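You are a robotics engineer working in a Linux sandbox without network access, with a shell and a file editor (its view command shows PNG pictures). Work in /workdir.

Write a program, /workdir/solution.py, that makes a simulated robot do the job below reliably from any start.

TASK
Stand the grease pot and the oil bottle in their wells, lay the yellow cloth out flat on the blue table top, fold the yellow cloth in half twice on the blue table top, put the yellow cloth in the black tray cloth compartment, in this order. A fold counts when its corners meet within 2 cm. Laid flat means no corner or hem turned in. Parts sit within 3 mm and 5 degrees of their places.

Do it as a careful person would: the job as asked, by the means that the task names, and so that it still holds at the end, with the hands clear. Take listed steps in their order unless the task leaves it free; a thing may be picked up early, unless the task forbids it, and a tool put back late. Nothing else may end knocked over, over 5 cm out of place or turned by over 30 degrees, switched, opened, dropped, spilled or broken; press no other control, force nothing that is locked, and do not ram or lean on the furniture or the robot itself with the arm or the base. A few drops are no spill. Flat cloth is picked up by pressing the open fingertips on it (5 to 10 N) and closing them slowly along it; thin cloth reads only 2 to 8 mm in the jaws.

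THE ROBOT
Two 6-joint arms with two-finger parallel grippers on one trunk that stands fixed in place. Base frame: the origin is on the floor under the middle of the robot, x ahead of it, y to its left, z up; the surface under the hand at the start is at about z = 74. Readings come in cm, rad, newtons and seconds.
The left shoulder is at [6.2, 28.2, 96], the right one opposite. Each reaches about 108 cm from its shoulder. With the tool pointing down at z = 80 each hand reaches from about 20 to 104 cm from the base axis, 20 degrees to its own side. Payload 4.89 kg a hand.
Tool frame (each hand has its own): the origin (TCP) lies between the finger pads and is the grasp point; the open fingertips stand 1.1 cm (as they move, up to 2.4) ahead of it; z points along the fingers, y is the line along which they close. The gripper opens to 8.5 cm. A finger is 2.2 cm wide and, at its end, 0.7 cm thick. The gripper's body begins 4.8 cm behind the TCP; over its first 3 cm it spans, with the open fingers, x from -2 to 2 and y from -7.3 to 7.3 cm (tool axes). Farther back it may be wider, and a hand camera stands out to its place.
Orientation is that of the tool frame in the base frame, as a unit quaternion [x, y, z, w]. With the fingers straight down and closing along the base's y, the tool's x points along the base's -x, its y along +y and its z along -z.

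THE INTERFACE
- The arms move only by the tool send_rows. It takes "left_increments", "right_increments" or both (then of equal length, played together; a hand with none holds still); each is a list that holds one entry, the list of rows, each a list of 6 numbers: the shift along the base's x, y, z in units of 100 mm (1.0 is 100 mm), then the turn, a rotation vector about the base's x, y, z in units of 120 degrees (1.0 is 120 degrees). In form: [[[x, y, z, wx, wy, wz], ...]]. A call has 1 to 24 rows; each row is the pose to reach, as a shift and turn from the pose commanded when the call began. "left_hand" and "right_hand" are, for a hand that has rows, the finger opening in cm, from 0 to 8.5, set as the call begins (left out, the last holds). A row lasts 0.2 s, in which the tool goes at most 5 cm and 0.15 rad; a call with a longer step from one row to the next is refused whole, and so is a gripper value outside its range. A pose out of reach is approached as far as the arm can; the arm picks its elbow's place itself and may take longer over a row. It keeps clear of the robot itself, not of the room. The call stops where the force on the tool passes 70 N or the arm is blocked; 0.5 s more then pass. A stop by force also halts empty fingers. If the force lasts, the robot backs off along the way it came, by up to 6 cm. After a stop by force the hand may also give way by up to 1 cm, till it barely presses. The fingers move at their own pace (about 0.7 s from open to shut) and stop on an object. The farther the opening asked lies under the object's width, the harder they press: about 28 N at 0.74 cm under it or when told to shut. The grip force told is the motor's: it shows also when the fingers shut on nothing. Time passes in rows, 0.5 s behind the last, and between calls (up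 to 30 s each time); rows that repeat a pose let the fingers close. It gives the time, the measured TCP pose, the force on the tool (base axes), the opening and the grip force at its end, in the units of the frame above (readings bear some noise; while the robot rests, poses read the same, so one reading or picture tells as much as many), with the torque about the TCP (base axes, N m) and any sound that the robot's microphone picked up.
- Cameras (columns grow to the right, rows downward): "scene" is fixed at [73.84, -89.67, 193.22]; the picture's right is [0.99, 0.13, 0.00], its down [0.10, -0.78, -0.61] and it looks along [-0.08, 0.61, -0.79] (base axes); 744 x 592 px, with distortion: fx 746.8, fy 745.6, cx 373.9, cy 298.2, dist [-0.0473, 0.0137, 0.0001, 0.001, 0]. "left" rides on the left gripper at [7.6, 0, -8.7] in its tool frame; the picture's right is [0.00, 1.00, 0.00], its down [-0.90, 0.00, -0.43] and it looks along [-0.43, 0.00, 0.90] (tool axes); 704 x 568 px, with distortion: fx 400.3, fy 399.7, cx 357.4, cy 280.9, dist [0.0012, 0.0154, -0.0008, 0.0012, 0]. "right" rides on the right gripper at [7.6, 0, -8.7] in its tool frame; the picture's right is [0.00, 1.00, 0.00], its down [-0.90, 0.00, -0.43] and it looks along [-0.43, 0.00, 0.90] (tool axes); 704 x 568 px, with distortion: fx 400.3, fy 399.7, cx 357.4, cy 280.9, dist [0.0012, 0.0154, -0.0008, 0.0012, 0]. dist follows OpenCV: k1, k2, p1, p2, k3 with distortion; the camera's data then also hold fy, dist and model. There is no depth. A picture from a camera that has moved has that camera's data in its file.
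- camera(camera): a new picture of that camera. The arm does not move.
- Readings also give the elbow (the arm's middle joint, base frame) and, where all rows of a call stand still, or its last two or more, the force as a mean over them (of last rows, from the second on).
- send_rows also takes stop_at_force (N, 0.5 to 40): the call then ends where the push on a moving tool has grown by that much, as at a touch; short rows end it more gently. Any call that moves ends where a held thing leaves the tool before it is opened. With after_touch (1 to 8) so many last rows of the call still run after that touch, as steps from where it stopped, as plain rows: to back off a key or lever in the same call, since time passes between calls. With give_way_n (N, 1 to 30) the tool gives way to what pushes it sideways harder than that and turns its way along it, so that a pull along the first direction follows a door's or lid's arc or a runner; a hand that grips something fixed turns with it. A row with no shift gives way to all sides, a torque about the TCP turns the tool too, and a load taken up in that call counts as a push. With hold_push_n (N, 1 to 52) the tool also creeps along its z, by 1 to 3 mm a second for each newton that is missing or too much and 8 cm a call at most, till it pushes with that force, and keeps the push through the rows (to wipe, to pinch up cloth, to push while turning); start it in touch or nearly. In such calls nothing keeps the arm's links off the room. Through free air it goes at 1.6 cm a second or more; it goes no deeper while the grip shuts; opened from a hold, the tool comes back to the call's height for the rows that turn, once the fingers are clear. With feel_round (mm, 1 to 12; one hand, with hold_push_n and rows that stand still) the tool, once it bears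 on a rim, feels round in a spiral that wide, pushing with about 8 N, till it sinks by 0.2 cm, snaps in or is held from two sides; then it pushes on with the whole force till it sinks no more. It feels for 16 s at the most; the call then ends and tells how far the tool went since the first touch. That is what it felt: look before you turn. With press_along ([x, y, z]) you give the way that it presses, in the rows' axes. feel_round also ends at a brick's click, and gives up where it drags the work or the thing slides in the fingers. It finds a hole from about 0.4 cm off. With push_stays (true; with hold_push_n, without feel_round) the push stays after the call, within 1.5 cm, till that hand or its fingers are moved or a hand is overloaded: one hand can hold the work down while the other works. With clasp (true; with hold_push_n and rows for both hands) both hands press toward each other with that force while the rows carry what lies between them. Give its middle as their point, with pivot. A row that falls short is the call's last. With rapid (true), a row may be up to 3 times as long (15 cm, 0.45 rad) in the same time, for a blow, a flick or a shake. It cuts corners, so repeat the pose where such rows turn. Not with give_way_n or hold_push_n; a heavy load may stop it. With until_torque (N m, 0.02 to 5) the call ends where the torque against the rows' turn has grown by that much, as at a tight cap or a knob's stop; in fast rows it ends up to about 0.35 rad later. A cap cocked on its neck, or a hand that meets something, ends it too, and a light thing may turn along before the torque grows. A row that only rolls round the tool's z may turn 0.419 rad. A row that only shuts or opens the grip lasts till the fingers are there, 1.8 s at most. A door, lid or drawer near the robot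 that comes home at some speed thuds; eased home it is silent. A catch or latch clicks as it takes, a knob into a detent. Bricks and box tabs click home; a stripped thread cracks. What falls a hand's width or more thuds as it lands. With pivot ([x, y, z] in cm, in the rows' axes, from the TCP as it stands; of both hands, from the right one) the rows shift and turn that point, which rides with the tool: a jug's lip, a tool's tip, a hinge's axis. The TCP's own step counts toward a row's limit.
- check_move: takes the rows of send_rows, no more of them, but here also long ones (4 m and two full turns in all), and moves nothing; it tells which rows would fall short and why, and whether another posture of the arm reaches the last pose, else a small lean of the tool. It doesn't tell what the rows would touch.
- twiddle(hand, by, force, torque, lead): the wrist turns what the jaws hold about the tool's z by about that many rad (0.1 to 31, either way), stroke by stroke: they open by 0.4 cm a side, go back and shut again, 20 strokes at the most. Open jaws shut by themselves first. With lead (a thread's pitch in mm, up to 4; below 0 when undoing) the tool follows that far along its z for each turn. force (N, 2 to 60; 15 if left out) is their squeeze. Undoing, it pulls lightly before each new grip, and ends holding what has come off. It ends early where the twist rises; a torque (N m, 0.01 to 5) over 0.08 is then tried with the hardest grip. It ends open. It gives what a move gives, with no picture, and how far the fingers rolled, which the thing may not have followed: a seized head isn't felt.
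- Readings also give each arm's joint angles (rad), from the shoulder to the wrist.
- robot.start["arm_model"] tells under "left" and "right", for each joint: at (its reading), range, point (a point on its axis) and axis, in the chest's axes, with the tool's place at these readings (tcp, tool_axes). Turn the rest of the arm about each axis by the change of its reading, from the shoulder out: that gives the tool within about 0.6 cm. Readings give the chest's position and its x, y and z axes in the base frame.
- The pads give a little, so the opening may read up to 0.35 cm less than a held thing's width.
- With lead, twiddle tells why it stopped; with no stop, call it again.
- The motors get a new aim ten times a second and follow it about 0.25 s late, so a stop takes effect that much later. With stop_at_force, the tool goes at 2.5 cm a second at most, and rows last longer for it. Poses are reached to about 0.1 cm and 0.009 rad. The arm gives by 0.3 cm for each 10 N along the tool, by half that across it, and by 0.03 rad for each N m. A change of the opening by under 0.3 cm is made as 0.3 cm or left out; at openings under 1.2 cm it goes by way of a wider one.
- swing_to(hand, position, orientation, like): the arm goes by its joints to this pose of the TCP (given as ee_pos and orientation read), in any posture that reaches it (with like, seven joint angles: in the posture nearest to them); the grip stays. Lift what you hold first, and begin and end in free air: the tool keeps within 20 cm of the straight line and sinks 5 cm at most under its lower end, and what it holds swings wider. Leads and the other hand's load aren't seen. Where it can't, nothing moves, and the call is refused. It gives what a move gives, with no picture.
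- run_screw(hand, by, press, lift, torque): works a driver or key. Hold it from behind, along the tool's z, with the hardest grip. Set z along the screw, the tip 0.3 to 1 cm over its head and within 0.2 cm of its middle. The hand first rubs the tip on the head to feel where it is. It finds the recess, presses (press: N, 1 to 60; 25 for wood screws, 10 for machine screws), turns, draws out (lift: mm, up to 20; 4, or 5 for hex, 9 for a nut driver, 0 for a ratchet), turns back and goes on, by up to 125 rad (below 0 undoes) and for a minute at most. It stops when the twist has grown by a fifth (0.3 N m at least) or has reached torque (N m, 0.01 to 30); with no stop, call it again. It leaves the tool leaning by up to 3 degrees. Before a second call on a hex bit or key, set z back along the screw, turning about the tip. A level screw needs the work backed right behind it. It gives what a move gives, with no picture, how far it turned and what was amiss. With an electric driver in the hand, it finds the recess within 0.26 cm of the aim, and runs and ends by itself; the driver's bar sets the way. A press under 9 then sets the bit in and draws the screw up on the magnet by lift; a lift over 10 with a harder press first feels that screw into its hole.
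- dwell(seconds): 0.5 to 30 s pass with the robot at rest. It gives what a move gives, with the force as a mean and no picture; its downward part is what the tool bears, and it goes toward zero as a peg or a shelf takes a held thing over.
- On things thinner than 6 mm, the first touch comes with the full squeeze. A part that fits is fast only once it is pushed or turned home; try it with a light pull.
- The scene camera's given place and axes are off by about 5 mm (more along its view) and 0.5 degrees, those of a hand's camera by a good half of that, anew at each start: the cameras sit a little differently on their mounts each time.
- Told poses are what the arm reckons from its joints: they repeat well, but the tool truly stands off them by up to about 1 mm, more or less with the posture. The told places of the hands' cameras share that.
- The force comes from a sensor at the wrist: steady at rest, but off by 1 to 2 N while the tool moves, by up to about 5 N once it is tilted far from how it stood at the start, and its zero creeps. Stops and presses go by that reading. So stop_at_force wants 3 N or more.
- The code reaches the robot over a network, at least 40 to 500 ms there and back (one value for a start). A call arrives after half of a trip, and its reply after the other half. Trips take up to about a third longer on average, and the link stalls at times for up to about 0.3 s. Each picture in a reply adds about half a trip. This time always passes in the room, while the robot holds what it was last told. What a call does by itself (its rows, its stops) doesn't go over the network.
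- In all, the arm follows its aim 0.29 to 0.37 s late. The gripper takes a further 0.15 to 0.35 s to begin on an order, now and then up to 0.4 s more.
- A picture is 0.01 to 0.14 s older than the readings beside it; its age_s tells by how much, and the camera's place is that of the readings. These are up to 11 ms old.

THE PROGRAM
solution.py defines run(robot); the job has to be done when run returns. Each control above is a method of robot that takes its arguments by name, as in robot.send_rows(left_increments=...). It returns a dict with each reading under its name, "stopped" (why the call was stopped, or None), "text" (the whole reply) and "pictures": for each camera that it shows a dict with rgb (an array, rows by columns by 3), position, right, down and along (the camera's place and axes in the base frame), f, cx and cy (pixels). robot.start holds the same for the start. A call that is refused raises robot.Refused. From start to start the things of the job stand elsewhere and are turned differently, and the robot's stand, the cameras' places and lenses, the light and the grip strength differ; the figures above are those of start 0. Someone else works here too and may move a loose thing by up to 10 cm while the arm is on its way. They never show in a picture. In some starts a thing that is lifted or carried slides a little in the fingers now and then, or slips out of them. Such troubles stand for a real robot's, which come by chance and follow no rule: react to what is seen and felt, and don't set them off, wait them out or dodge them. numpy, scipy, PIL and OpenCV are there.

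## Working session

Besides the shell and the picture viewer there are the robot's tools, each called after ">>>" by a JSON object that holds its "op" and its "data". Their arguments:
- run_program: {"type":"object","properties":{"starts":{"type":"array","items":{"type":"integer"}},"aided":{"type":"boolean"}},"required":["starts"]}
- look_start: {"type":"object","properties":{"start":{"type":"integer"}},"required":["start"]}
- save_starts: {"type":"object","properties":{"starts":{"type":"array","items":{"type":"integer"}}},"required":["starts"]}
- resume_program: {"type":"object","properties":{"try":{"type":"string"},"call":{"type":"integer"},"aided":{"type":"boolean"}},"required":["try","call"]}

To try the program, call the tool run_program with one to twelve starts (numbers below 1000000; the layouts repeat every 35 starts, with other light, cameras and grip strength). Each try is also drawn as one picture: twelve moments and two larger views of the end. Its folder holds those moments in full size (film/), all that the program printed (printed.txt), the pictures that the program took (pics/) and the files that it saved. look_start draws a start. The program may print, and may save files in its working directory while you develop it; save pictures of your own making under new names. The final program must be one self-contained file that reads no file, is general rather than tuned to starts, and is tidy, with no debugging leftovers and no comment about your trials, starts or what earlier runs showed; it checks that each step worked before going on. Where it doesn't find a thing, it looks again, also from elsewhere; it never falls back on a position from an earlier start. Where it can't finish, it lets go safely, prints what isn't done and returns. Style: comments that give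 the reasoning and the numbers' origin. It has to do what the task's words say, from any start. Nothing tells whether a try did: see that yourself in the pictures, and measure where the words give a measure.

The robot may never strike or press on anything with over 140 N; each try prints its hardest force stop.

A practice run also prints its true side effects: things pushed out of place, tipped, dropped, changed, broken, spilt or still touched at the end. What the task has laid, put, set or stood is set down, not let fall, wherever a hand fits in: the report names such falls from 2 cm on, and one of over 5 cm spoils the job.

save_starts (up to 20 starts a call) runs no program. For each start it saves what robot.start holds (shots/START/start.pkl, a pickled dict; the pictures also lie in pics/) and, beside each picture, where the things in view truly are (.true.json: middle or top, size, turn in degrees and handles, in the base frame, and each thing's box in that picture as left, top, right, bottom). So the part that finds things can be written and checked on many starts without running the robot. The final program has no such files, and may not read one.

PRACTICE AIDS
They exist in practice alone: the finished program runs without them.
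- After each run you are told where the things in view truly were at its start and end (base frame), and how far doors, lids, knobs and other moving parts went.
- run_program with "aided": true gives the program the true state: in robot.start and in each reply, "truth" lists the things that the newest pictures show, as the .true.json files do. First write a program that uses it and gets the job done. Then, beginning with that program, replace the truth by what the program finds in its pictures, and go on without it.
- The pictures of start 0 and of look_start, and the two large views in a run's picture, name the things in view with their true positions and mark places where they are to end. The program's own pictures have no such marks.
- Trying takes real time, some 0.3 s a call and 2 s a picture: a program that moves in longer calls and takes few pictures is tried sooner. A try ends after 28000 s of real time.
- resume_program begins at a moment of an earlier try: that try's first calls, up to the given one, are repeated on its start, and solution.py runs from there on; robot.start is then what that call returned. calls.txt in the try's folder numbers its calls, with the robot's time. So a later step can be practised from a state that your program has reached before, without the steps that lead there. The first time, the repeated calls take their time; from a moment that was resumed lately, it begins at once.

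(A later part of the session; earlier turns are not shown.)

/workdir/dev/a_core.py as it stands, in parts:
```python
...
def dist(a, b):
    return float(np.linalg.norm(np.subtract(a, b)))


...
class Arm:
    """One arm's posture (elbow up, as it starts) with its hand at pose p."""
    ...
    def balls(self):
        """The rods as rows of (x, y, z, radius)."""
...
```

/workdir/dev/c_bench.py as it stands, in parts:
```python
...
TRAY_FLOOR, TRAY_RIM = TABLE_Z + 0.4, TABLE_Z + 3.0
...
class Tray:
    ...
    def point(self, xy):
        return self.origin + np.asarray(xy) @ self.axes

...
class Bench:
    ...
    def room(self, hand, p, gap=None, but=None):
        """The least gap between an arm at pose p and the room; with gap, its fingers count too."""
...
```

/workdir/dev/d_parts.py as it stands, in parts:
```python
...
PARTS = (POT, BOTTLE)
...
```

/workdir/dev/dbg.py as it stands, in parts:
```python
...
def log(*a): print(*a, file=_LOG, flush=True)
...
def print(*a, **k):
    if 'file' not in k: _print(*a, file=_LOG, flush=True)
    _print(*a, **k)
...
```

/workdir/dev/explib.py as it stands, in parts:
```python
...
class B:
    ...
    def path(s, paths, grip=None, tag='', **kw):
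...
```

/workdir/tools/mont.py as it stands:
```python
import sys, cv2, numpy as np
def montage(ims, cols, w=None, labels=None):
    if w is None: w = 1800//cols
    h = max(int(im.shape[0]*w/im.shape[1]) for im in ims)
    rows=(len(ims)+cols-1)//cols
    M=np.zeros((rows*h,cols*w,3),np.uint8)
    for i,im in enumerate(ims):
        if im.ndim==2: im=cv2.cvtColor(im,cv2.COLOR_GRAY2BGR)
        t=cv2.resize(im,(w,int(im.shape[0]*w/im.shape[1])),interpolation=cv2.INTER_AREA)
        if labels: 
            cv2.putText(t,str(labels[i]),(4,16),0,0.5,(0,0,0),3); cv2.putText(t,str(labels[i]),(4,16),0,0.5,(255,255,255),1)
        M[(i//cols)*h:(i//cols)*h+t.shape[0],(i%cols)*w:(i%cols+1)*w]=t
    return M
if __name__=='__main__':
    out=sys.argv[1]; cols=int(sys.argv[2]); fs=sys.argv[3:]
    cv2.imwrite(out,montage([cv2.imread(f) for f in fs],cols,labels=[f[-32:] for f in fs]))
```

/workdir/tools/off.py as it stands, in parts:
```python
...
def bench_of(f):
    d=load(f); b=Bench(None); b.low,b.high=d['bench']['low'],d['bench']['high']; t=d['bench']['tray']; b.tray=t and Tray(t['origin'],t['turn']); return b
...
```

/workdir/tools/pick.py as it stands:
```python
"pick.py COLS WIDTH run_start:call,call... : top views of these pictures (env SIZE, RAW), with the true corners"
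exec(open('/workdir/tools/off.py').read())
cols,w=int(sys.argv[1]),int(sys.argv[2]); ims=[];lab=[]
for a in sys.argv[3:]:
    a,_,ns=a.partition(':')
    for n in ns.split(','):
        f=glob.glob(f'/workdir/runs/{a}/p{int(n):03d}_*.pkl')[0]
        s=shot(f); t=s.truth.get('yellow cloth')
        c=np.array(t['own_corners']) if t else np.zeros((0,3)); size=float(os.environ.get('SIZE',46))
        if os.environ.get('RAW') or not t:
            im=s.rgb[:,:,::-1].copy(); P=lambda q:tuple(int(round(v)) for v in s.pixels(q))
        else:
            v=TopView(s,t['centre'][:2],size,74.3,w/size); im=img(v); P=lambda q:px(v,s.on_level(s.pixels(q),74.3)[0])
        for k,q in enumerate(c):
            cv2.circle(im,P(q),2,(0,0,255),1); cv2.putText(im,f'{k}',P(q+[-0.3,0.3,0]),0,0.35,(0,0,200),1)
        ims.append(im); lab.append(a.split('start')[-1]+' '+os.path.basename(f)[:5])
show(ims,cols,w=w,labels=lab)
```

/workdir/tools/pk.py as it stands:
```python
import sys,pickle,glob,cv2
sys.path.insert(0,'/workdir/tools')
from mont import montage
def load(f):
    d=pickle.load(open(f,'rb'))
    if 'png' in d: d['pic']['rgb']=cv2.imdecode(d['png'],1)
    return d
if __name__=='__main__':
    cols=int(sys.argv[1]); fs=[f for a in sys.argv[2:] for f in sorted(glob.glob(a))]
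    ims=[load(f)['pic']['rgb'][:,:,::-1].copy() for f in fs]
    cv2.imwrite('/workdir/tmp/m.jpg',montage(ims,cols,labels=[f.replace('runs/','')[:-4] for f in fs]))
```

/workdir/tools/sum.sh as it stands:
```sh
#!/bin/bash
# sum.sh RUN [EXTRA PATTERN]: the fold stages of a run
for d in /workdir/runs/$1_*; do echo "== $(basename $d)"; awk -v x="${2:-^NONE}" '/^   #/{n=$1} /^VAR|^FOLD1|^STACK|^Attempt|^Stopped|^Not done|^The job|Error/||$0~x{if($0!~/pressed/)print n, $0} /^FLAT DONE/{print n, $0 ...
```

View /workdir/tmp/m.jpg

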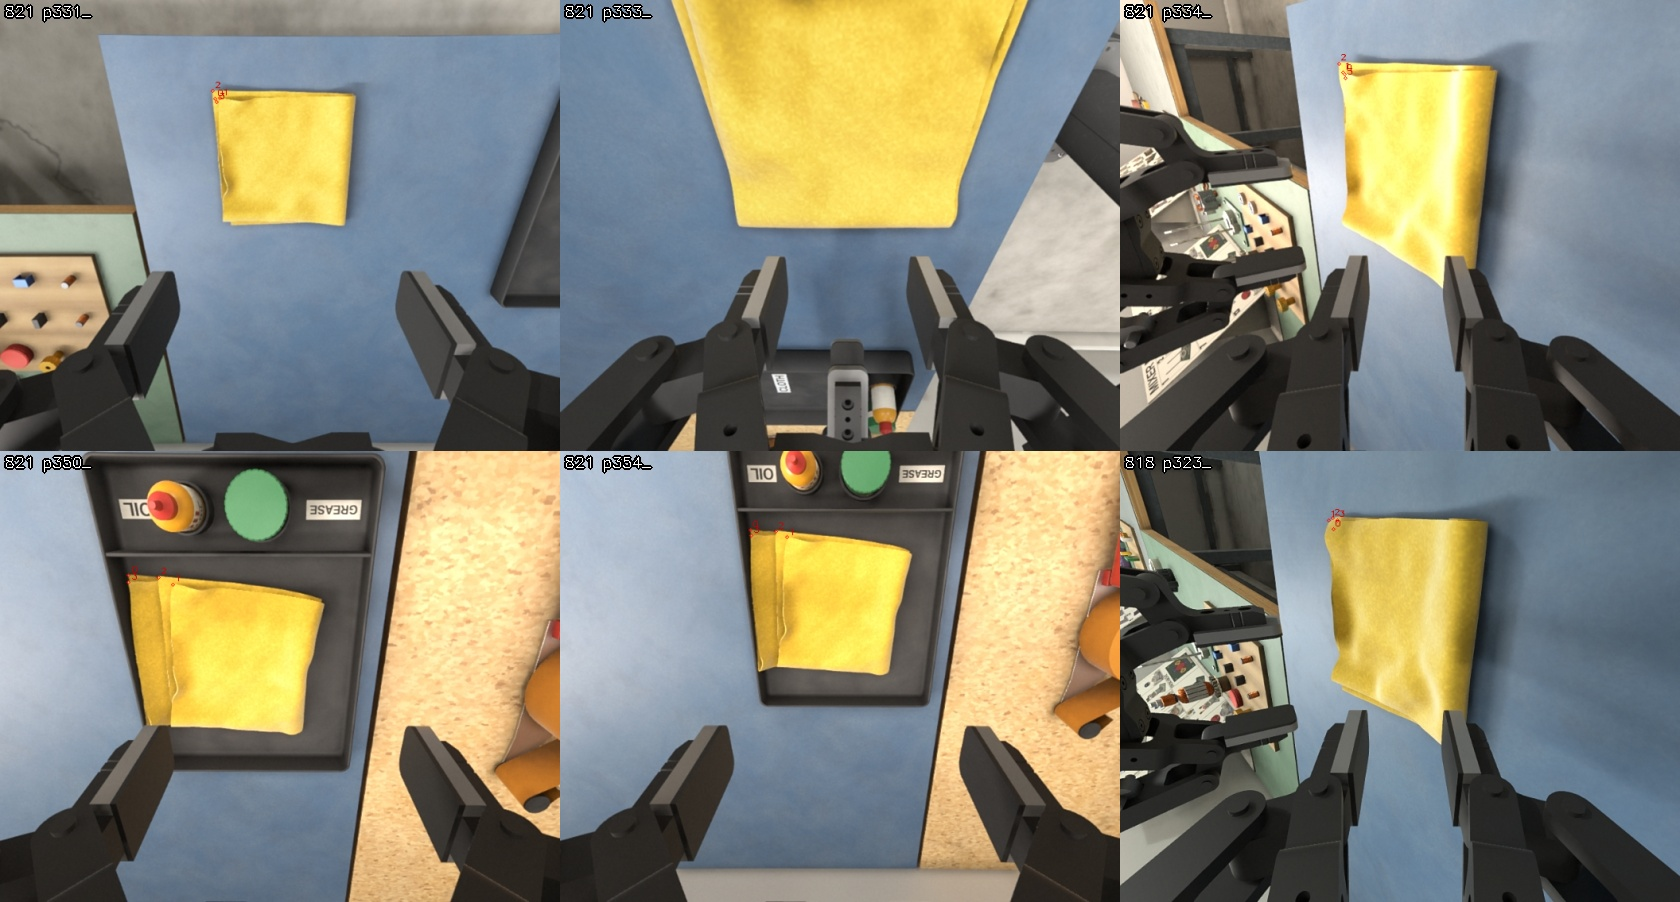

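```bash
cd /workdir && cat > tmp/w1.py <<'E'
import glob,re,ast,numpy as np,os
for d in sorted(glob.glob('/workdir/runs/0[56]*_*')):
    L=open(d+'/log.txt').read().split('\n') if os.path.exists(d+'/log.txt') else []
    for i,l in enumerate(L):
        if l.startswith('WEDGED'):
            def tr(rng):
                for j in rng:
                    if ' PIC ' in L[j] and '([[' in L[j]:
                        t=ast.literal_eval(L[j][L[j].index('(['):]); return np.array(t[0]),t[2]
                return None,None
            a,top=tr(range(i,0,-1)); b,_=tr(range(i,len(L)))
            f=lambda c: '-' if c is None else f"{max(np.linalg.norm(p-q) for p in c for q in c):.1f} y{(c[:,1]-c[:,1].min()).round(1)}"
            tz=[re.search(r'l \[([^]]*)\] F\[([^]]*)\]',L[j]) for j in range(i-7,i) if "'stop_at_force': 3" in L[j] or 'n=2' in L[j] and ' l [' in L[j]]
            tz=[(float(m.group(1).split(',')[2]),float(m.group(2).split(',')[2])) for m in tz if m]
            print(os.path.basename(d).replace('start',''),l[7:],'| top',top,'|',f(a),'->',f(b),tz[-4:])
E
python3 tmp/w1.py; grep -n "def put_away" -A45 dev/old_f_fold_046.txt | cut -c1-170 | head -80
```

```text
052_710 0.37 41.8 | top 75.9 | 1.2 y[0.1 0.5 0.6 0. ] -> 0.9 y[0.8 0.1 0.1 0. ] [(76.59, 0.6), (75.52, 1.3), (75.54, 0.4), (75.56, 0.4)]
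052_716 0.35 40.2 | top 76.5 | 1.1 y[0.5 0.4 0.  0.3] -> 1.2 y[0.5 0.5 0.  0.1] [(76.67, 0.4), (75.62, 0.1), (75.64, -0.8), (75.71, 0.1)]
053_807 0.85 0.58 5.2 | top 76.0 | 2.2 y[1.8 0.5 0.  2. ] -> 2.1 y[0.9 0.1 0.  0.9] [(76.58, 1.0), (75.51, 0.9), (75.56, 1.0), (75.56, 0.8)]
054_807 0.85 0.35 35.6 | top 76.2 | 2.3 y[1.7 1.  0.  1.9] -> 2.2 y[0.9 0.5 0.  0.8] [(76.62, 0.9), (75.52, 1.5), (75.59, 0.6), (75.6, 0.7)]
055_700 0.85 0.38 37.1 | top 76.1 | 0.9 y[0.1 0.4 0.3 0. ] -> 1.2 y[0.1 0.  0.  0.2] [(76.64, 1.9), (75.52, 2.7), (75.6, 2.2), (75.52, 2.5)]
055_701 0.85 0.41 24.9 | top 75.9 | 1.2 y[0.5 0.8 1.  0. ] -> 1.3 y[0.7 0.2 0.3 0. ] [(76.61, 1.7), (75.53, 1.9), (75.59, 1.3), (75.55, 1.5)]
055_702 0.85 0.84 34.7 | top 76.6 | 2.1 y[0.8 0.  1.7 0.3] -> 5.8 y[0.  0.2 4.8 0. ] [(76.59, -0.4), (75.49, -0.3), (75.55, -0.7), (75.53, -0.4)]
055_704 0.85 0.39 42.8 | top 77.0 | 1.8 y[1.5 1.7 1.2 0. ] -> 2.8 y[2.4 2.5 1.3 0. ] [(76.65, 0.5), (75.48, 1.3), (75.53, 0.4), (75.52, -0.3)]
055_704 0.85 0.76 13.3 | top 77.2 | 2.7 y[0.  0.6 1.9 1.8] -> 2.9 y[0.  1.1 2.1 2.2] [(76.61, 2.7), (75.48, 3.8), (75.54, 2.4), (75.48, 2.5)]
055_705 0.85 0.71 23.6 | top 75.8 | 1.4 y[0.3 0.2 0.  0.7] -> 1.8 y[0.  0.5 0.1 0.6] [(76.57, 0.6), (75.5, 0.3), (75.54, 0.9), (75.6, 0.6)]
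055_706 0.85 0.43 9.2 | top 76.5 | 2.1 y[0.  1.3 0.2 1. ] -> 2.8 y[0.6 2.3 0.  1.2] [(76.61, 1.8), (75.54, 3.6), (75.63, 2.0), (75.56, 1.9)]
055_711 0.85 0.73 9.7 | top 75.9 | 1.8 y[0.4 0.  0.4 0.6] -> 1.9 y[0.2 0.  1.2 0.4] [(76.54, -0.3), (75.48, 0.5), (75.5, -0.2), (75.55, -0.7)]
055_712 0.8 0.35 35.4 | top 76.3 | 2.6 y[2.3 0.  0.3 0.1] -> 2.8 y[2.2 0.3 1.6 0. ] [(76.53, -1.4), (75.35, -1.1), (75.43, -1.7), (75.41, -1.6)]
055_724 0.75 0.8 32.1 | top 76.1 | 6.7 y[1.4 0.6 0.  1.1] -> 6.2 y[0.4 0.  1.  0.6] [(76.5, 1.6), (75.35, 1.5), (75.35, 0.6), (75.48, 1.1)]
055_725 0.85 0.88 21.0 | top 76.2 | 2.7 y[0.  0.9 2.5 2.7] -> 2.7 y[0.  1.8 2.7 2.7] [(76.62, 1.1), (75.53, 1.2), (75.6, 1.1), (75.56, 0.4)]
055_725 0.85 0.83 8.1 | top 76.0 | 1.8 y[1.7 0.  0.  1.3] -> 1.7 y[1.4 0.  0.2 0.8] [(76.62, 0.6), (75.5, 0.9), (75.57, 1.1), (75.54, 0.7)]
055_733 0.85 0.0 25.7 | top 75.5 | 1.4 y[0.2 0.6 0.7 0. ] -> 1.4 y[0.2 0.6 0.8 0. ] [(77.17, 0.5)]
055_733 0.85 0.75 22.3 | top 76.0 | 1.4 y[0.2 0.6 0.8 0. ] -> 2.5 y[0.8 1.1 2.2 0. ] [(76.03, 0.9)]
055_733 0.85 0.0 25.1 | top 76.4 | 5.7 y[0.  1.  2.1 5.6] -> 5.7 y[0.  1.  2.1 5.6] [(77.43, 0.0)]
055_733 0.85 0.0 28.0 | top 76.3 | 5.7 y[0.  1.  2.1 5.6] -> 5.7 y[0.  1.  2.1 5.6] [(77.46, 0.4)]
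055_733 0.85 0.0 25.9 | top 76.3 | 5.7 y[0.  1.  2.1 5.6] -> 5.6 y[0.  0.9 2.  5.5] [(77.32, 0.3)]
063_703 0.8 0.75 19.2 | top 77.1 | 3.6 y[0.8 1.9 0.  1.2] -> - [(76.45, 0.9), (75.42, 1.3), (75.47, 0.2), (75.45, 0.7)]
063_711 0.85 0.44 35.1 | top 77.9 | 4.0 y[0.3 0.5 0.  2.1] -> 2.7 y[0.5 0.3 0.  1.6] [(76.59, 0.2), (75.49, 0.6), (75.54, -0.7), (75.56, -0.8)]
063_737 0.85 0.64 12.6 | top 77.9 | 3.0 y[0.8 1.5 0.  1. ] -> 1.5 y[0.7 1.  0.  1.2] [(76.59, 1.6), (75.56, 2.7), (75.6, 1.0), (75.63, 1.8)]
063_738 0.85 0.39 21.5 | top 77.3 | 3.3 y[0.  3.3 2.6 2. ] -> 2.8 y[0.  2.8 2.4 1.8] [(76.57, -2.0), (75.55, -1.5), (75.59, -2.1), (75.6, -2.5)]
064_703 0.8 0.36 21.7 | top 76.9 | 3.0 y[1.  0.4 0.  1.1] -> 2.5 y[0.9 0.5 0.  1. ] [(76.48, 0.5), (75.42, 1.5), (75.46, -0.2), (75.44, 0.3)]
064_704 0.85 0.85 38.1 | top 75.9 | 1.7 y[0.9 0.4 0.1 0. ] -> 2.2 y[2.  0.7 0.4 0. ] [(76.57, 1.2), (75.47, 2.4), (75.55, 1.2), (75.54, 0.8)]
064_735 0.85 0.48 18.7 | top 76.8 | 1.9 y[1.  0.7 1.3 0. ] -> 1.8 y[0.5 0.6 1.1 0. ] [(76.59, 1.8), (75.5, 1.9), (75.53, 1.2), (75.57, 1.1)]
064_738 0.85 0.36 22.1 | top 76.8 | 17.6 y[ 0.  17.4  0.3  0.3] -> 12.4 y[0.  7.9 0.2 0.3] [(76.67, -0.5), (75.54, 0.6), (75.59, -0.8), (75.61, -0.9)]
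064_739 0.85 0.36 40.7 | top 76.7 | 2.3 y[0.  2.  0.9 1.4] -> 2.9 y[0.  2.7 1.4 1.6] [(76.58, -1.4), (75.53, -1.4), (75.63, -2.5), (75.54, -2.3)]
064_746 0.85 0.45 27.5 | top 76.9 | 2.4 y[0.3 0.4 1.4 0. ] -> - [(76.62, 1.0), (75.54, 0.8), (75.56, 0.5), (75.64, 0.9)]
064_781 0.85 0.84 35.6 | top 75.5 | 1.1 y[0.  0.9 0.4 0. ] -> 1.4 y[0.  1.2 0.8 0. ] [(76.62, 0.5), (75.5, 2.3), (75.58, 0.1), (75.53, -0.1)]
065_810 0.8 0.41 31.7 | top 75.8 | 1.1 y[0.2 0.2 0.  0.5] -> - [(76.54, 2.4), (75.38, 3.5), (75.42, 1.9), (75.43, 2.2)]
065_813 0.85 0.38 23.5 | top 76.1 | 2.1 y[0.3 0.5 0.  0.3] -> 2.0 y[0.  0.6 0.5 0.1] [(76.57, 0.8), (75.51, 1.4), (75.59, 0.5), (75.55, 0.2)]
065_818 0.8 0.97 32.9 | top 76.2 | 1.7 y[0.  1.  0.2 0.8] -> 2.0 y[0.  1.6 0.5 1. ] [(76.53, -3.4), (75.44, -3.2), (75.47, -4.2), (75.47, -3.8)]
065_820 0.85 0.45 42.4 | top 75.7 | 2.0 y[1.7 1.3 0.  2. ] -> 1.8 y[1.2 1.3 0.  1.6] [(76.64, 0.2), (75.51, 0.9), (75.62, -0.3), (75.54, 0.1)]
065_821 0.85 1.07 18.8 | top 76.1 | 1.2 y[0.1 0.8 0.  0.3] -> 3.9 y[0.  3.8 2.7 0.1] [(76.6, 0.3), (75.56, 1.3), (75.64, 0.2), (75.62, 0.6)]
```

```bash
cd /workdir && cat > tmp/w2.py <<'E'
exec(open('/workdir/tools/off.py').read())
import re
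for d in sorted(glob.glob('/workdir/runs/0[56]*_*')):
    if not os.path.exists(d+'/log.txt'): continue
    L=open(d+'/log.txt').read().split('\n')
    for i,l in enumerate(L):
        if l.startswith('WEDGED') and len(l.split())==4:
            m=[re.search(r' l \[([^]]*)\]',L[j]) for j in range(i-1,i)][0]
            r=[re.search(r' r \[([^]]*)\]',L[j]) for j in range(i-12,i) if 'push_stays' in L[j]]
            if not m or not r: continue
            pl=np.array(eval(m.group(1))); pr=np.array(eval(r[-1].group(1)))
            n=int(re.search(r'#(\d+)',L[i-1]).group(1)); f=[f for f in sorted(glob.glob(d+'/p*.pkl')) if int(os.path.basename(f)[1:].split('_')[0])<n][-1]
            b=bench_of(f)
            for p in PARTS: b.posts[p.name]=(b.tray.point(p.well),p.width/2,TRAY_FLOOR+p.height)
            A=Arm('left',pl); R=Arm('right',pr)
            def gap(rod,balls):
                a,c,rad=rod; t=np.linspace(0,1,30)[:,None]; P=a+t*(c-a); return (np.linalg.norm(P[:,None]-balls[None,:,:3],axis=2)-balls[None,:,3]).min()-rad
            xy,rad,top=b.posts['oil bottle']; bott=np.array([[*xy,top-0.5,0.5],[*xy,top-3.5,1.5]])
            print(os.path.basename(d),pl[:2],'room',round(b.room('left',pl),1),'fore-right',round(gap(A.rods[1],R.balls()),1),'fore-bottle',round(gap(A.rods[1],bott),1),round(gap(A.rods[2],bott),1),'outer',A.rods[1][1].round(0),'elbow',A.rods[1][0].round(0), 'fore-own hand',round(gap(A.rods[1],np.array([[*A.rods[5][1],2.8],[*A.rods[4][1],4.5]])),1))
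E
python3 tmp/w2.py; grep -l 'leant' runs/*/log.txt | wc -l; grep -h 'leant' runs/*/log.txt | sed 's/up to.*//' | sort | uniq -c;  grep -l 'leant' runs/*/log.txt
```

```text
053_start807 [ 51.63 -17.29] room 1.0 fore-right 31.3 fore-bottle 18.7 16.2 outer [51. 19. 89.] elbow [ 35.  27. 124.] fore-own hand 17.7
054_start807 [ 51.69 -17.09] room 1.0 fore-right 31.2 fore-bottle 18.0 15.4 outer [50. 19. 89.] elbow [ 35.  27. 124.] fore-own hand 17.6
055_start700 [ 51.38 -16.38] room 1.1 fore-right 31.0 fore-bottle 9.0 7.2 outer [50. 19. 89.] elbow [ 34.  28. 124.] fore-own hand 17.6
055_start701 [ 53.44 -24.92] room 1.0 fore-right 30.7 fore-bottle 19.0 14.2 outer [52. 11. 87.] elbow [ 35.  22. 120.] fore-own hand 16.9
055_start702 [ 47.96 -17.4 ] room 1.1 fore-right 31.0 fore-bottle 19.4 17.1 outer [51. 18. 91.] elbow [ 34.  27. 125.] fore-own hand 18.0
055_start704 [ 55.56 -26.77] room 1.1 fore-right 30.1 fore-bottle 27.3 34.2 outer [65.  6. 94.] elbow [ 38.  23. 117.] fore-own hand 18.1
055_start704 [ 48.04 -19.81] room 1.1 fore-right 29.7 fore-bottle 12.1 10.9 outer [45. 15. 87.] elbow [ 33.  23. 123.] fore-own hand 16.2
055_start705 [ 53.38 -27.61] room 1.0 fore-right 31.0 fore-bottle 3.3 2.2 outer [55.  8. 88.] elbow [ 35.  22. 119.] fore-own hand 17.3
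055_start706 [ 51.37 -10.9 ] room 1.1 fore-right 30.9 fore-bottle 13.9 12.2 outer [50. 25. 91.] elbow [ 34.  31. 126.] fore-own hand 17.9
055_start711 [ 48.61 -22.41] room 1.0 fore-right 31.0 fore-bottle 12.6 10.1 outer [50. 13. 88.] elbow [ 34.  24. 123.] fore-own hand 17.4
055_start712 [ 52.13 -20.77] room 1.5 fore-right 30.4 fore-bottle 4.5 3.4 outer [50. 14. 89.] elbow [ 34.  24. 123.] fore-own hand 16.8
055_start724 [ 51.99 -44.66] room 1.9 fore-right 28.9 fore-bottle 4.0 2.6 outer [ 54. -12.  89.] elbow [ 33.  12. 111.] fore-own hand 15.5
055_start725 [ 50.21 -46.08] room 1.2 fore-right 29.9 fore-bottle 19.6 15.2 outer [ 55. -11.  87.] elbow [ 33.  12. 109.] fore-own hand 16.5
055_start725 [ 54.96 -46.24] room 1.0 fore-right 30.6 fore-bottle 22.0 19.8 outer [ 60. -11.  87.] elbow [ 35.  13. 106.] fore-own hand 16.9
063_start703 [ 50.65 -25.94] room 1.6 fore-right 30.5 fore-bottle 5.3 4.0 outer [51.  9. 89.] elbow [ 33.  22. 121.] fore-own hand 16.8
063_start711 [ 52.89 -19.95] room 0.9 fore-right 31.2 fore-bottle 15.5 12.0 outer [53. 16. 88.] elbow [ 35.  26. 122.] fore-own hand 17.6
063_start737 [ 48.38 -18.22] room 1.0 fore-right 31.3 fore-bottle 16.8 14.5 outer [49. 18. 89.] elbow [ 34.  26. 124.] fore-own hand 17.7
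063_start738 [ 53.39 -27.58] room 1.1 fore-right 30.9 fore-bottle 7.0 5.4 outer [54.  8. 88.] elbow [ 35.  21. 119.] fore-own hand 17.1
064_start703 [ 50.43 -23.51] room 1.3 fore-right 30.6 fore-bottle 4.4 2.0 outer [50. 11. 88.] elbow [ 33.  23. 122.] fore-own hand 16.8
064_start704 [ 50.95 -14.5 ] room 1.1 fore-right 31.2 fore-bottle 17.9 14.4 outer [50. 21. 89.] elbow [ 34.  29. 125.] fore-own hand 17.8
064_start735 [ 48.15 -16.85] room 1.0 fore-right 31.2 fore-bottle 5.8 4.3 outer [47. 19. 88.] elbow [ 34.  27. 124.] fore-own hand 17.5
064_start738 [ 53.4  -23.06] room 1.0 fore-right 30.4 fore-bottle 15.7 12.7 outer [61. 11. 93.] elbow [ 36.  25. 120.] fore-own hand 18.1
064_start739 [ 48.64 -14.95] room 0.9 fore-right 31.2 fore-bottle 15.3 11.9 outer [47. 21. 89.] elbow [ 34.  28. 125.] fore-own hand 17.6
064_start746 [ 51.96 -19.04] room 1.1 fore-right 30.8 fore-bottle 12.7 8.7 outer [50. 17. 88.] elbow [ 35.  25. 123.] fore-own hand 17.1
064_start781 [ 50.66 -21.92] room 1.0 fore-right 30.9 fore-bottle 12.9 10.1 outer [50. 14. 88.] elbow [ 34.  24. 122.] fore-own hand 17.3
065_start810 [ 50.46 -24.06] room 1.1 fore-right 30.4 fore-bottle 2.0 1.2 outer [50. 11. 89.] elbow [ 33.  23. 122.] fore-own hand 16.8
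065_start813 [ 49.78 -17.97] room 1.1 fore-right 31.1 fore-bottle 7.8 6.7 outer [49. 18. 89.] elbow [ 34.  26. 124.] fore-own hand 17.5
065_start818 [ 52.76 -22.82] room 0.6 fore-right 30.5 fore-bottle 2.4 0.6 outer [51. 12. 88.] elbow [ 34.  23. 122.] fore-own hand 16.7
065_start820 [ 50.36 -27.66] room 1.0 fore-right 31.0 fore-bottle 19.8 16.4 outer [53.  8. 88.] elbow [ 34.  22. 120.] fore-own hand 17.4
065_start821 [ 58.01 -21.03] room 0.8 fore-right 31.0 fore-bottle 1.9 1.1 outer [56. 15. 88.] elbow [ 37.  26. 120.] fore-own hand 17.5
3
     12       TEXT: the left forearm leant on something, 
      3       TEXT: the right wrist leant on something, 
runs/043_start807/log.txt
runs/055_start733/log.txt
runs/065_start821/log.txt
```

```bash
cd /workdir && tools/sum.sh 065 '^APART|^REJECT|^SHIFT|^RETRY' | cut -c1-125 | grep -v '^== 065_start81[1459]'
```

```text
== 065_start810
#284 FLAT DONE
#296 SHIFT [-0.72 -0.24] 0.83
#297 SHIFT [-1.05 0.54] -1.32
#302 carried2 [ 0.2 -0.3 0.6] [0.9 0.3 1. ] z [0.8 0.6]
#332 smoothed2 [ 0. -0.2 0.4] [0.2 0.3 0.7] z [0.7 0.4]
#334 APART 2 0 [0.3 0.3] [-0.9 -0.3] true [0. 0.2] dz 0.4 3d 0.4 n2
#336 APART 2 1 [0.4 0.1] [-0.6 -0.3] true [0.2 0.3] dz 0.7 3d 0.8 n2
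#348 SHIFT [-1.06 -0.08] 0.88
#353 carried4 3d 1.3 xy 0.6 [[-0.2,0.2,0.3],[0.1,-0.3,0.7],[0.2,0.2,1.2],[0,-0.1,0]]
#362 smoothed4 3d 1.1 xy 0.5 [[-0.1,0.3,0.3],[0.1,-0.2,0.7],[0.2,0,1.1],[0,0,0]]
#364 APART 4 0 [0.3 0.3] [-0.6 -0.7] true [0.5 0.3] dz 1.1 3d 1.1 n4
#183 Stopped: the grease pot does not go into its well.
#185 Not done: stand the grease pot in its well; stand the oil bottle in its well; lay the cloth out flat; fold the cloth twi
== 065_start812
#404 FLAT DONE
#416 SHIFT [-0.56 -0.37] 2.38
#417 SHIFT [-0.78 0.25] 0.35
#422 carried2 [ 0.8 -0.4 1.3] [0.3 0.3 0.1] z [0.6 0.2]
#452 smoothed2 [ 0.5 -0.3 1.2] [0.2 0.2 0.2] z [0.7 0. ]
#454 APART 2 0 [0.8 0.5] [-0.9 -0.2] true [0.5 0.3] dz 1.2 3d 1.3 n2
#456 APART 2 1 [0.2 0. ] [-0.6 -0.2] true [0.2 0.2] dz 0.2 3d 0.3 n2
#468 SHIFT [-0.19 0.01] 3.92
== 065_start813
#328 FLAT DONE
#340 SHIFT [-0.27 -0.53] 1.13
#341 SHIFT [-1.47 0.39] -1.2
#346 carried2 [-0.1 -1. 1.1] [0.6 0. 1.9] z [0. 0.]
#376 smoothed2 [-0.1 -0.7 0.1] [-0.1 0.1 1. ] z [0. 0.]
#378 APART 2 0 [0.1 0.4] [-0.3 -0.2] true [0.1 0.7] dz 0.1 3d 0.7 n2
#380 APART 2 1 [0.3 0. ] [-0. -0.2] true [0.1 0.1] dz 1 3d 1 n2
#392 SHIFT [-1.12 -0.12] 0.51
#397 carried4 3d 2.5 xy 1.5 [[-0.6,-0.1,0.2],[-0.1,0.3,1.8],[0.9,0.1,2.2],[-0.3,-0.1,0]]
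#406 smoothed4 3d 2.1 xy 1 [[-0.5,0,0.2],[0,0.2,1.6],[0.5,-0.3,2],[-0.1,0,0]]
#408 APART 4 0 [0.3 1.5] [-0.3 -0.5] true [0.5 1. ] dz 2 3d 2.1 n4
#437 end 3d 2 xy 0.7 [[-0.2,-0.3,0.6],[0.1,0.3,2],[0.2,0.2,2.4],[0,-0.2,0.4]]
#439 APART 4 0 [0.5 0.8] [-0.1 -0.3] true [0.6 0.4] dz 2 3d 2 n4
#449 The job is done.
#90 RETRY right -1.3
#150 Stopped: the grease pot does not go into its well.
#152 Not done: stand the grease pot in its well; stand the oil bottle in its well; lay the cloth out flat; fold the cloth twi
== 065_start816
#389 FLAT DONE
#401 SHIFT [-1.34 0.04] 1.43
#402 SHIFT [-0.46 0.1 ] 0.64
#407 carried2 [ 0.3 -0.5 0.1] [0.9 0.5 0.3] z [0.4 0.5]
#437 smoothed2 [ 0. -0.6 0.2] [0.6 0. 0.1] z [0.2 0.2]
#439 APART 2 0 [0.1 0.5] [-0.3 0.1] true [0. 0.6] dz 0.2 3d 0.6 n2
#441 APART 2 1 [0.7 0.1] [-0.2 0.1] true [0.6 0. ] dz 0.1 3d 0.6 n2
== 065_start817
#89 RETRY left -1.72
#92 RETRY left -0.01
#252 FLAT DONE
#264 RETRY right -0.76
#273 SHIFT [-1.01 0.29] -0.48
#274 SHIFT [-0.93 -0.13] 2.8
#279 carried2 [ 0.7 0. -0.2] [-0.8 0.6 1.4] z [0.6 0. ]
#309 smoothed2 [ 1.2 0.1 -0.5] [-1.2 1. 0.6] z [0.7 0. ]
#311 APART 2 0 [1.1 0.1] [ 1. -0.1] true [1.2 0.1] dz 0.5 3d 1.3 n2
#313 APART 2 1 [0.2 0.8] [-3.1 -0.1] true [1.3 1. ] dz 0.6 3d 1.7 n2
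#325 RETRY right 0.18
#328 RETRY right 0.06
#344 RETRY right 0.18
#347 RETRY right 0.06
#363 RETRY right 0.25
#366 RETRY right -0.04
#370 Attempt 1 at the cloth has failed: the cloth cannot be pinched up for a fold.
#378 Not done: fold the cloth twice; put the cloth in its compartment.
== 065_start818
#225 FLAT DONE
#237 RETRY right -0.54
#246 SHIFT [-0.66 -0.54] -0.22
#247 SHIFT [-1.13 0.56] -0.72
#252 carried2 [-0.2 0.1 0.6] [-0.3 0.8 0.3] z [0.6 0. ]
#282 smoothed2 [-0.4 -0.1 0.4] [-0.7 0.8 0.2] z [0.6 0. ]
#284 APART 2 0 [0.1 0.1] [-0.6 -0.2] true [0.4 0. ] dz 0.4 3d 0.6 n2
#286 APART 2 1 [0.1 0.9] [ 0.7 -0.2] true [0.6 0.9] dz 0.2 3d 1.1 n2
#298 SHIFT [-1.04 0.01] 3.13
#303 carried4 3d 1.9 xy 1.6 [[-0.2,0.2,0.2],[-0.3,-0.4,0.4],[-0.1,0.8,1.1],[0.6,-0.6,0]]
#312 smoothed4 3d 1.7 xy 1.3 [[-0.2,0.3,0.1],[-0.3,-0.3,0.2],[-0.2,0.5,1.1],[0.6,-0.5,0]]
#314 APART 4 0 [1.4 0.3] [-0.1 0.3] true [1.1 0.9] dz 1.1 3d 1.7 n4
#343 end 3d 2 xy 1.8 [[0,0.2,0.5],[-0.2,-0.3,0.6],[-0.4,0.8,1.1],[0.5,-0.8,0.4]]
#345 APART 4 0 [2. 0.2] [0.9 0.4] true [1.6 0.8] dz 0.7 3d 2 n4
#345 Attempt 1 at the cloth has failed: the cloth does not come to lie folded in its compartment.
#357 Not done: put the cloth in its compartment.
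== 065_start820
#159 FLAT DONE
#171 SHIFT [-0.53 -0.13] -0.62
#172 SHIFT [-1.1 -0.06] -0.53
#177 carried2 [-0.9 0.1 0.4] [0.5 0.3 1.3] z [0. 0.1]
#207 smoothed2 [-1. 0. 0.] [-0.1 0.3 1.1] z [0. 0.]
#209 APART 2 0 [0.1 0.2] [ 0.6 -0.5] true [1. 0.1] dz 0 3d 1 n2
#211 APART 2 1 [0.2 0.1] [ 0.3 -0.5] true [0.1 0.3] dz 1.1 3d 1.1 n2
#223 SHIFT [ 0.11 -0.06] 5.18
#228 carried4 3d 2.1 xy 2.1 [[-0.2,0.9,0.4],[-0.4,-1.2,0.5],[0.3,-0.3,1.4],[0.3,0.5,0]]
#237 smoothed4 3d 2.1 xy 2.1 [[-0.1,0.8,0.3],[-0.4,-1.2,0.5],[0.3,-0.1,1.2],[0.3,0.4,0]]
#239 APART 4 0 [0.1 0.8] [ 1.9 -0. ] true [2.1 0.6] dz 1.2 3d 2.1 n4
#248 smoothed4 3d 2 xy 2 [[-0.1,0.8,0.2],[-0.4,-1.2,0.3],[0.1,0,1.3],[0.3,0.5,0]]
#250 APART 4 0 [0.9 0.7] [ 1.8 -0. ] true [2. 0.5] dz 1.3 3d 2 n4
#259 smoothed4 3d 2 xy 2 [[0,0.8,0.2],[-0.4,-1.2,0.3],[0.1,0.1,1.2],[0.4,0.5,0]]
#261 APART 4 0 [0. 0.5] [ 2. -0.1] true [2. 0.5] dz 1.2 3d 2 n4
#261 REJECT 4
#291 end 3d 1.8 xy 1.6 [[0,0.6,0.8],[-0.2,-1,1.5],[-0.1,0.3,1.5],[0.4,0.2,0.4]]
#293 APART 4 0 [1.2 0.3] [0.3 0.1] true [1.6 0.6] dz 1.1 3d 1.8 n4
#303 The job is done.
== 065_start821
#245 FLAT DONE
#257 SHIFT [-0.82 -0.16] -0.36
#258 SHIFT [-1.73 -0.05] -3.01
#263 carried2 [-1. -0.3 0.6] [0.7 0.4 0.1] z [0.7 1.3]
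#293 smoothed2 [-1.1 -0.4 0.5] [0.3 0.2 0.1] z [0.2 1.1]
#295 APART 2 0 [0.1 0.5] [ 0.3 -0.5] true [1.1 0.3] dz 0.5 3d 1.3 n2
#297 APART 2 1 [0.5 0.1] [-1.1 -0.5] true [0.3 0.2] dz 0.1 3d 0.4 n2
#309 SHIFT [-0.1 0.03] 3.66
#314 carried4 3d 1.3 xy 1.3 [[0.3,0,0.7],[-0.8,-0.2,1.3],[0.4,0.4,1.3],[0,-0.2,0.5]]
#323 smoothed4 3d 1.2 xy 1.1 [[0.5,0,0.6],[-0.6,-0.3,0.9],[0.1,0.5,1.1],[0.1,-0.2,0.5]]
#325 APART 4 0 [0.5 1. ] [-0.3 0.2] true [0.8 1.1] dz 0.6 3d 1.2 n4
#354 end 3d 3.9 xy 3.9 [[0.2,-1.5,1.4],[-0.2,1.1,1.3],[0.4,2.2,1.2],[-0.3,-1.6,0.9]]
#354 Attempt 1 at the cloth has failed: the cloth does not come to lie folded in its compartment.
#366 Not done: put the cloth in its compartment.
```

```bash
cd /workdir && sed -n '/#313 /,$p' runs/065_start817/log.txt | grep -v '^   #.*PIC' | cut -c1-200 | head -34; for d in runs/06[345]_*; do awk '/FOLD plan/{p=($3 ~ /\]$/)} /^PINCH/&&p{printf "%s ", $0} /^STACK carried4/{print FILENAME, $3,$4,$5,$6; p=0}' $d/log.txt | sed -E 's/PINCH \[\(.., \([^)]*\),//g; s/runs.//; s/.log.txt//'; done | cut -c1-220
```

```text
APART 2 1 [0.2 0.8] [-3.1 -0.1] true [1.3 1. ] dz 0.6 3d 1.7 n2
FOLD plan ['right'] 0.6 [[-0.07, -0.01, -0.08]] [[0.04, 0.6]]
   #314 [ 1447] t=543.2 n=8 {'right': 3.5}  r [56.74, 4.0, 84.09, -0.07, -0.01, -0.08] F[0.5, -0.5, 0.5] g3.56/0.0 
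   #316 [ 1451] t=544.6 n=3   r [56.71, 4.19, 76.43, -0.07, -0.0, -0.06] F[-4.0, 1.8, 18.8] g3.64/2.4 
   #317 [ 1453] t=545.7 n=7  {'stop_at_force': 4} r [56.7, 4.09, 76.43, -0.07, -0.0, -0.06] F[-0.1, -1.8, 4.0] g3.56/0.1 stopped in row 2 (right hand): the force on the tool changed by as much as was 
   #318 [ 1455] t=546.8 n=2  {'hold_push_n': 6} r [56.7, 3.94, 76.48, -0.07, -0.0, -0.07] F[-0.6, -1.1, 6.7] g3.56/0.0 
   #319 [ 1458] t=548.2 n=4  {'hold_push_n': 5} r [56.6, 2.39, 76.32, -0.07, -0.0, -0.08] F[0.9, 0.2, 0.3] g3.56/0.0 
   #320 [ 1460] t=549.5 n=2 {'right': 2.5} {'hold_push_n': 7} r [56.6, 2.38, 75.96, -0.07, -0.0, -0.08] F[0.5, -0.3, 0.3] g2.45/0.0 
   #321 [ 1463] t=550.8 n=2 {'right': 1.5} {'hold_push_n': 7} r [56.59, 2.39, 75.63, -0.07, -0.0, -0.08] F[0.4, -0.6, 0.8] g1.44/0.0 
   #322 [ 1465] t=552.1 n=1 {'right': 0}  r [56.59, 2.39, 75.63, -0.07, -0.0, -0.08] F[0.5, -0.5, 0.6] g0.0/36.8 
   #323 [ 1470] t=554.4 n=8   r [56.58, 2.38, 77.11, -0.07, -0.0, -0.08] F[0.2, -0.3, 0.0] g0.0/36.2 
PINCH [('r', (3.5, 0.7, 0.08, 1.5), (0.0, 36.8), 0.0, 36.2)]
   #324 [ 1472] t=555.5 n=2 {'right': 3.5}  r [56.75, 3.97, 82.2, -0.07, -0.0, -0.08] F[0.7, -0.4, -0.2] g3.49/0.0 
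RETRY right 0.18
   #326 [ 1476] t=556.9 n=1 {'right': 0}  r [56.71, 3.95, 82.17, -0.07, -0.0, -0.08] F[0.8, -0.5, 0.0] g0.0/36.5 
   #327 [ 1478] t=558.5 n=1 {'right': 3.5}  r [56.77, 3.77, 82.16, -0.07, -0.0, -0.08] F[0.5, -0.3, -0.3] g3.49/0.0 
RETRY right 0.06
   #329 [ 1482] t=560.1 n=1 {'right': 0}  r [56.77, 3.77, 82.16, -0.07, -0.0, -0.08] F[0.3, -0.4, 0.1] g0.0/36.3 
   #330 [ 1484] t=561.3 n=1 {'right': 2.5}  r [56.65, 3.79, 82.15, -0.07, -0.0, -0.08] F[0.8, -0.5, 0.3] g2.48/0.0 
   #331 [ 1487] t=563.3 n=6 {'right': 8.5}  r [53.18, -10.65, 100.86, -0.01, 0.0, 0.0] F[0.7, -0.2, 0.2] g8.53/0.0 | l [35.04, 52.05, 112.03, 0.3, 0.0, 0.0] F[-0.9, -0.1, 0.6] g8.53/0.1 
FOLDED? 2 [-1.4  0.7  0.4  0.5] [0.  0.  0.2 0.6] [0.3 0.4 0.3 0.7] ridges 0 0
FOLD plan ['right'] 0.6 [[-0.07, -0.01, -0.08]] [[0.04, 0.6]]
   #333 [ 1491] t=565.6 n=6 {'right': 3.5}  r [56.64, 3.98, 84.05, -0.06, -0.01, -0.08] F[0.4, -0.6, 0.4] g3.53/0.0 
   #335 [ 1495] t=567.0 n=3   r [56.72, 4.16, 76.43, -0.07, -0.0, -0.06] F[-2.7, 0.7, 19.1] g3.6/1.9 
   #336 [ 1497] t=568.0 n=7  {'stop_at_force': 4} r [56.72, 4.06, 76.45, -0.07, -0.0, -0.06] F[-0.3, -2.0, 4.6] g3.53/0.1 stopped in row 2 (right hand): the force on the tool changed by as much as was
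   #337 [ 1500] t=569.1 n=2  {'hold_push_n': 6} r [56.74, 3.97, 76.49, -0.07, -0.0, -0.08] F[-0.5, -1.3, 6.9] g3.53/0.1 
   #338 [ 1502] t=570.6 n=4  {'hold_push_n': 5} r [56.61, 2.44, 76.35, -0.07, -0.0, -0.08] F[0.6, 0.2, 0.4] g3.53/0.0 
   #339 [ 1504] t=571.9 n=2 {'right': 2.5} {'hold_push_n': 7} r [56.61, 2.41, 75.96, -0.07, -0.01, -0.08] F[0.7, -0.2, 0.5] g2.52/0.1 
   #340 [ 1508] t=573.4 n=2 {'right': 1.5} {'hold_push_n': 7} r [56.6, 2.33, 75.56, -0.07, -0.01, -0.08] F[0.6, 0.0, 0.6] g1.51/0.1 
   #341 [ 1510] t=574.7 n=1 {'right': 0}  r [56.6, 2.33, 75.57, -0.07, -0.01, -0.08] F[0.6, -0.1, 0.6] g0.0/35.1 
   #342 [ 1514] t=577.0 n=8   r [56.58, 2.34, 77.13, -0.07, -0.01, -0.08] F[0.4, -0.6, -0.3] g0.0/35.3 
PINCH [('r', (3.5, 0.7, 0.08, 1.5), (0.0, 35.1), 0.0, 35.3)]
   #343 [ 1517] t=578.7 n=2 {'right': 3.5}  r [56.75, 3.93, 82.08, -0.07, -0.01, -0.08] F[0.4, -0.8, 0.0] g3.49/0.2 
RETRY right 0.18
PINCH [('l', (3.5, 0.7, 0.2, 1.5), (0.73, 14.9), 0.24, 36.6)] 063_start700 3d 1.6 xy 1.6
PINCH [('l', (3.5, 0.7, 0.08, 1.5), (0.32, 41.8), 0.29, 41.5)] 063_start702 3d 2.9 xy 1.5
PINCH [('l', (3.5, 0.7, 0.2, 1.5), (0.81, 9.2), 0.29, 21.8)] 063_start703 3d 3.6 xy 2.3
PINCH [('l', (3.5, 0.7, 0.08, 1.5), (0.73, 23.8), 0.44, 35.1)] 063_start711 3d 4.0 xy 2.1
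PINCH [('l', (3.5, 0.7, 0.08, 1.5), (0.72, 26.2), 0.28, 30.1)] 063_start735 3d 4.2 xy 2.0
PINCH [('l', (3.5, 0.7, 0.08, 1.5), (0.29, 15.3), 0.29, 14.8)] 063_start736 3d 2.5 xy 2.3
PINCH [('l', (3.5, 0.7, 0.08, 1.5), (0.84, 12.7), 0.24, 24.8)] 063_start737 3d 3.0 xy 1.9
PINCH [('l', (3.5, 0.7, 0.08, 1.5), (0.84, 9.3), 0.81, 8.2)] 063_start738 3d 3.3 xy 3.3
PINCH [('l', (3.5, 0.7, 0.08, 1.5), (0.32, 41.0), 0.28, 41.0)] PINCH [('l', (3.5, 0.7, 0.2, 1.5), (0.8, 10.3), 0.28, 28.2)] 063_start746 3d 2.6 xy 2.0
PINCH [('r', (3.5, 0.7, 0.08, 1.5), (0.44, 21.5), 0.39, 21.9)] 064_start703 3d 3.0 xy 3.0
PINCH [('r', (3.2, 0.6, 0.08, 0.7), (0.71, 10.3), 0.69, 9.6)] 064_start704 3d 1.7 xy 1.1
PINCH [('r', (3.5, 0.7, 0.08, 1.5), (0.75, 19.0), 0.65, 15.6)] 064_start711 3d 2.6 xy 1.9
PINCH [('r', (3.2, 0.6, 0.08, 0.7), (0.64, 13.0), 0.6, 12.2)] 064_start735 3d 1.9 xy 1.7
PINCH [('r', (3.2, 0.6, 0.08, 0.7), (0.6, 3.4), 0.24, 21.4)] 064_start738 3d 17.9 xy 17.9
PINCH [('r', (3.5, 0.7, 0.08, 1.5), (0.76, 15.2), 0.4, 41.0)] 064_start739 3d 2.4 xy 2.1
PINCH [('r', (3.2, 0.6, 0.08, 0.7), (0.63, 6.5), 0.63, 5.5)] 064_start746 3d 2.6 xy 2.6
PINCH [('r', (3.2, 0.6, 0.08, 0.7), (0.63, 19.8), 0.63, 18.7)] 064_start781 3d 1.5 xy 1.2
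PINCH [('r', (3.5, 0.7, 0.08, 1.5), (0.43, 31.8), 0.41, 31.9)] 065_start810 3d 1.3 xy 0.6
PINCH [('r', (3.5, 0.7, 0.08, 1.5), (0.64, 15.3), 0.41, 39.0)] PINCH [('r', (3.5, 0.7, 0.08, 1.5), (0.35, 24.1), 0.35, 23.7)] 065_start813 3d 2.5 xy 1.5
PINCH [('r', (3.5, 0.7, 0.08, 1.5), (0.0, 36.8), 0.0, 36.2)] PINCH [('r', (3.5, 0.7, 0.08, 1.5), (0.0, 35.1), 0.0, 35.3)] PINCH [('r', (3.5, 0.7, 0.08, 1.5), (0.0, 37.1), 0.0, 36.6)] PINCH [('r', (3.5, 0.7, 0.08, 1.5), (
PINCH [('r', (3.5, 0.7, 0.08, 1.5), (0.47, 41.9), 0.45, 41.4)] 065_start820 3d 2.1 xy 2.1
PINCH [('r', (3.5, 0.7, 0.08, 1.5), (0.59, 13.8), 0.52, 13.2)] 065_start821 3d 1.3 xy 1.3
```

```bash
cd /workdir && ls runs/065_start817/p3*.pkl | xargs -n1 basename | tr '\n' ' '; RAW=1 python3 tools/pick.py 3 520 065_start817:309,315,325,328,332,370 2>&1 | tail -1
```

```text
p309_right_find_cloth-find_folded.pkl p311_left_corners_apart-settle_fold.pkl p313_right_corners_apart-settle_fold.pkl p315_right_lies_as_seen-<genexpr>-hover.pkl p325_right_next_try-take-fold_in_half.pkl p328_right_next_try-take-fold_in_half.pkl p332_right_find_cloth-find_folded.pkl p334_right_lies_as_seen-<genexpr>-hover.pkl p344_right_next_try-take-fold_in_half.pkl p347_right_next_try-take-fold_in_half.pkl p351_right_find_cloth-find_folded.pkl p353_right_lies_as_seen-<genexpr>-hover.pkl p363_right_next_try-take-fold_in_half.pkl p366_right_next_try-take-fold_in_half.pkl p370_right_find_cloth-find_folded.pkl p374_left_find_tray-in_well.pkl p376_left_find_tray-in_well.pkl 
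```

```bash
cd /workdir && grep -E '^CALIB|^CLOTH|^PAIR|^TAUT|^FLAT|^QUAD|^FETCH' runs/065_start817/log.txt | cut -c1-170; cat > tmp/t1.py <<'E'
exec(open('/workdir/tools/off.py').read())
for d in sorted(glob.glob('/workdir/runs/06[345]_*')):
    last=None; out=[]
    for f in sorted(glob.glob(d+'/p*.pkl')):
        t=pickle.load(open(f,'rb')).get('truth') or []
        for x in t:
            if x['name']=='black tray':
                c=np.array(x['centre'][:2])
                if last is not None and dist(c,last)>0.25: out.append((os.path.basename(f)[:30],(c-last).round(1)))
                last=c
    if out: print(os.path.basename(d),out)
print([x['name'] for x in t])
E
python3 tmp/t1.py
```

```text
CALIB 10 [57.05 17.29] -0.0 0.14 [ 34.5 -42.2] [104.2  30.8]
CLOTH 269 ([[75.8, -10.6, 74.6], [67.9, -4.8, 74.1], [66.8, 4.8, 74.1], [61.2, -16.2, 74.1]], 0.26, 81.6) [(1.6, '3:1.3'), (3.0, '2:0.1'), (3.5, '0:3.0'), (3.9, '2:11.2')
PAIR 0.52 [([66.7, 4.8], 3.0, '2:0.1'), ([61.7, -17.3], 1.6, '3:1.3')] 0.2 
CLOTH 282 ([[75.8, -10.5, 74.6], [67.9, -4.8, 74.1], [65.5, 6.0, 74.1], [61.7, -16.3, 74.3]], 0.27, 81.5) [(1.6, '3:1.4'), (2.3, '2:0.1'), (3.6, '0:3.0'), (5.3, '1:6.9'),
PAIR 1.13 [([65.5, 5.9], 2.3, '2:0.1'), ([74.4, -13.1], 3.6, '0:3.0')] -0.4 flip
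TAUT 41.0 [0.22, 0.29] 0.2 False
CLOTH 570 ([[44.7, -41.2, 75.2], [65.3, -19.1, 75.2], [45.5, 2.8, 74.1], [53.8, -21.1, 74.2]], 0.57, 75.9) [(0.8, '1:0.6'), (2.3, '2:0.6'), (4.7, '0:0.2')]
PAIR -0.16 [([45.3, 3.4], 2.3, '2:0.6'), ([65.9, -19.1], 0.8, '1:0.6')] -0.7 flip
TAUT 29.3 [0.22, 0.14] 0.2 False
CLOTH 959 ([[75.4, -30.7, 74.1], [43.8, -30.6, 74.1], [44.2, 0.2, 75.7], [71.5, -1.8, 75.7]], 0.95, 75.8) [(1.3, '1:0.3'), (2.9, '0:0.4'), (4.0, '2:0.6'), (4.0, '3:2.4')]
QUAD 995 [30.6 31.7 32.2 31.6] [0.1 0.  0.  0.5] [0.1 0.4 0.2 0.3] ridges 0 1:0.3/0.0 0:0.8/0.0 3:0.6/0.7 2:0.6/0.8
FLAT DONE
063_start737 [('p309_left_find_cloth-see_to_cl', array([0.1, 0.3]))]
064_start738 [('p348_left_find_cloth-see_to_cl', array([0.1, 0.4]))]
064_start781 [('p360_left_find_cloth-see_to_cl', array([0.2, 0.3]))]
065_start812 [('p099_left_find_part-stand_in_w', array([-0.2,  0.2]))]
['grease pot', 'oil bottle', 'yellow cloth', 'blue table top', 'black tray cloth compartment', 'black tray', 'red tape gun']
```

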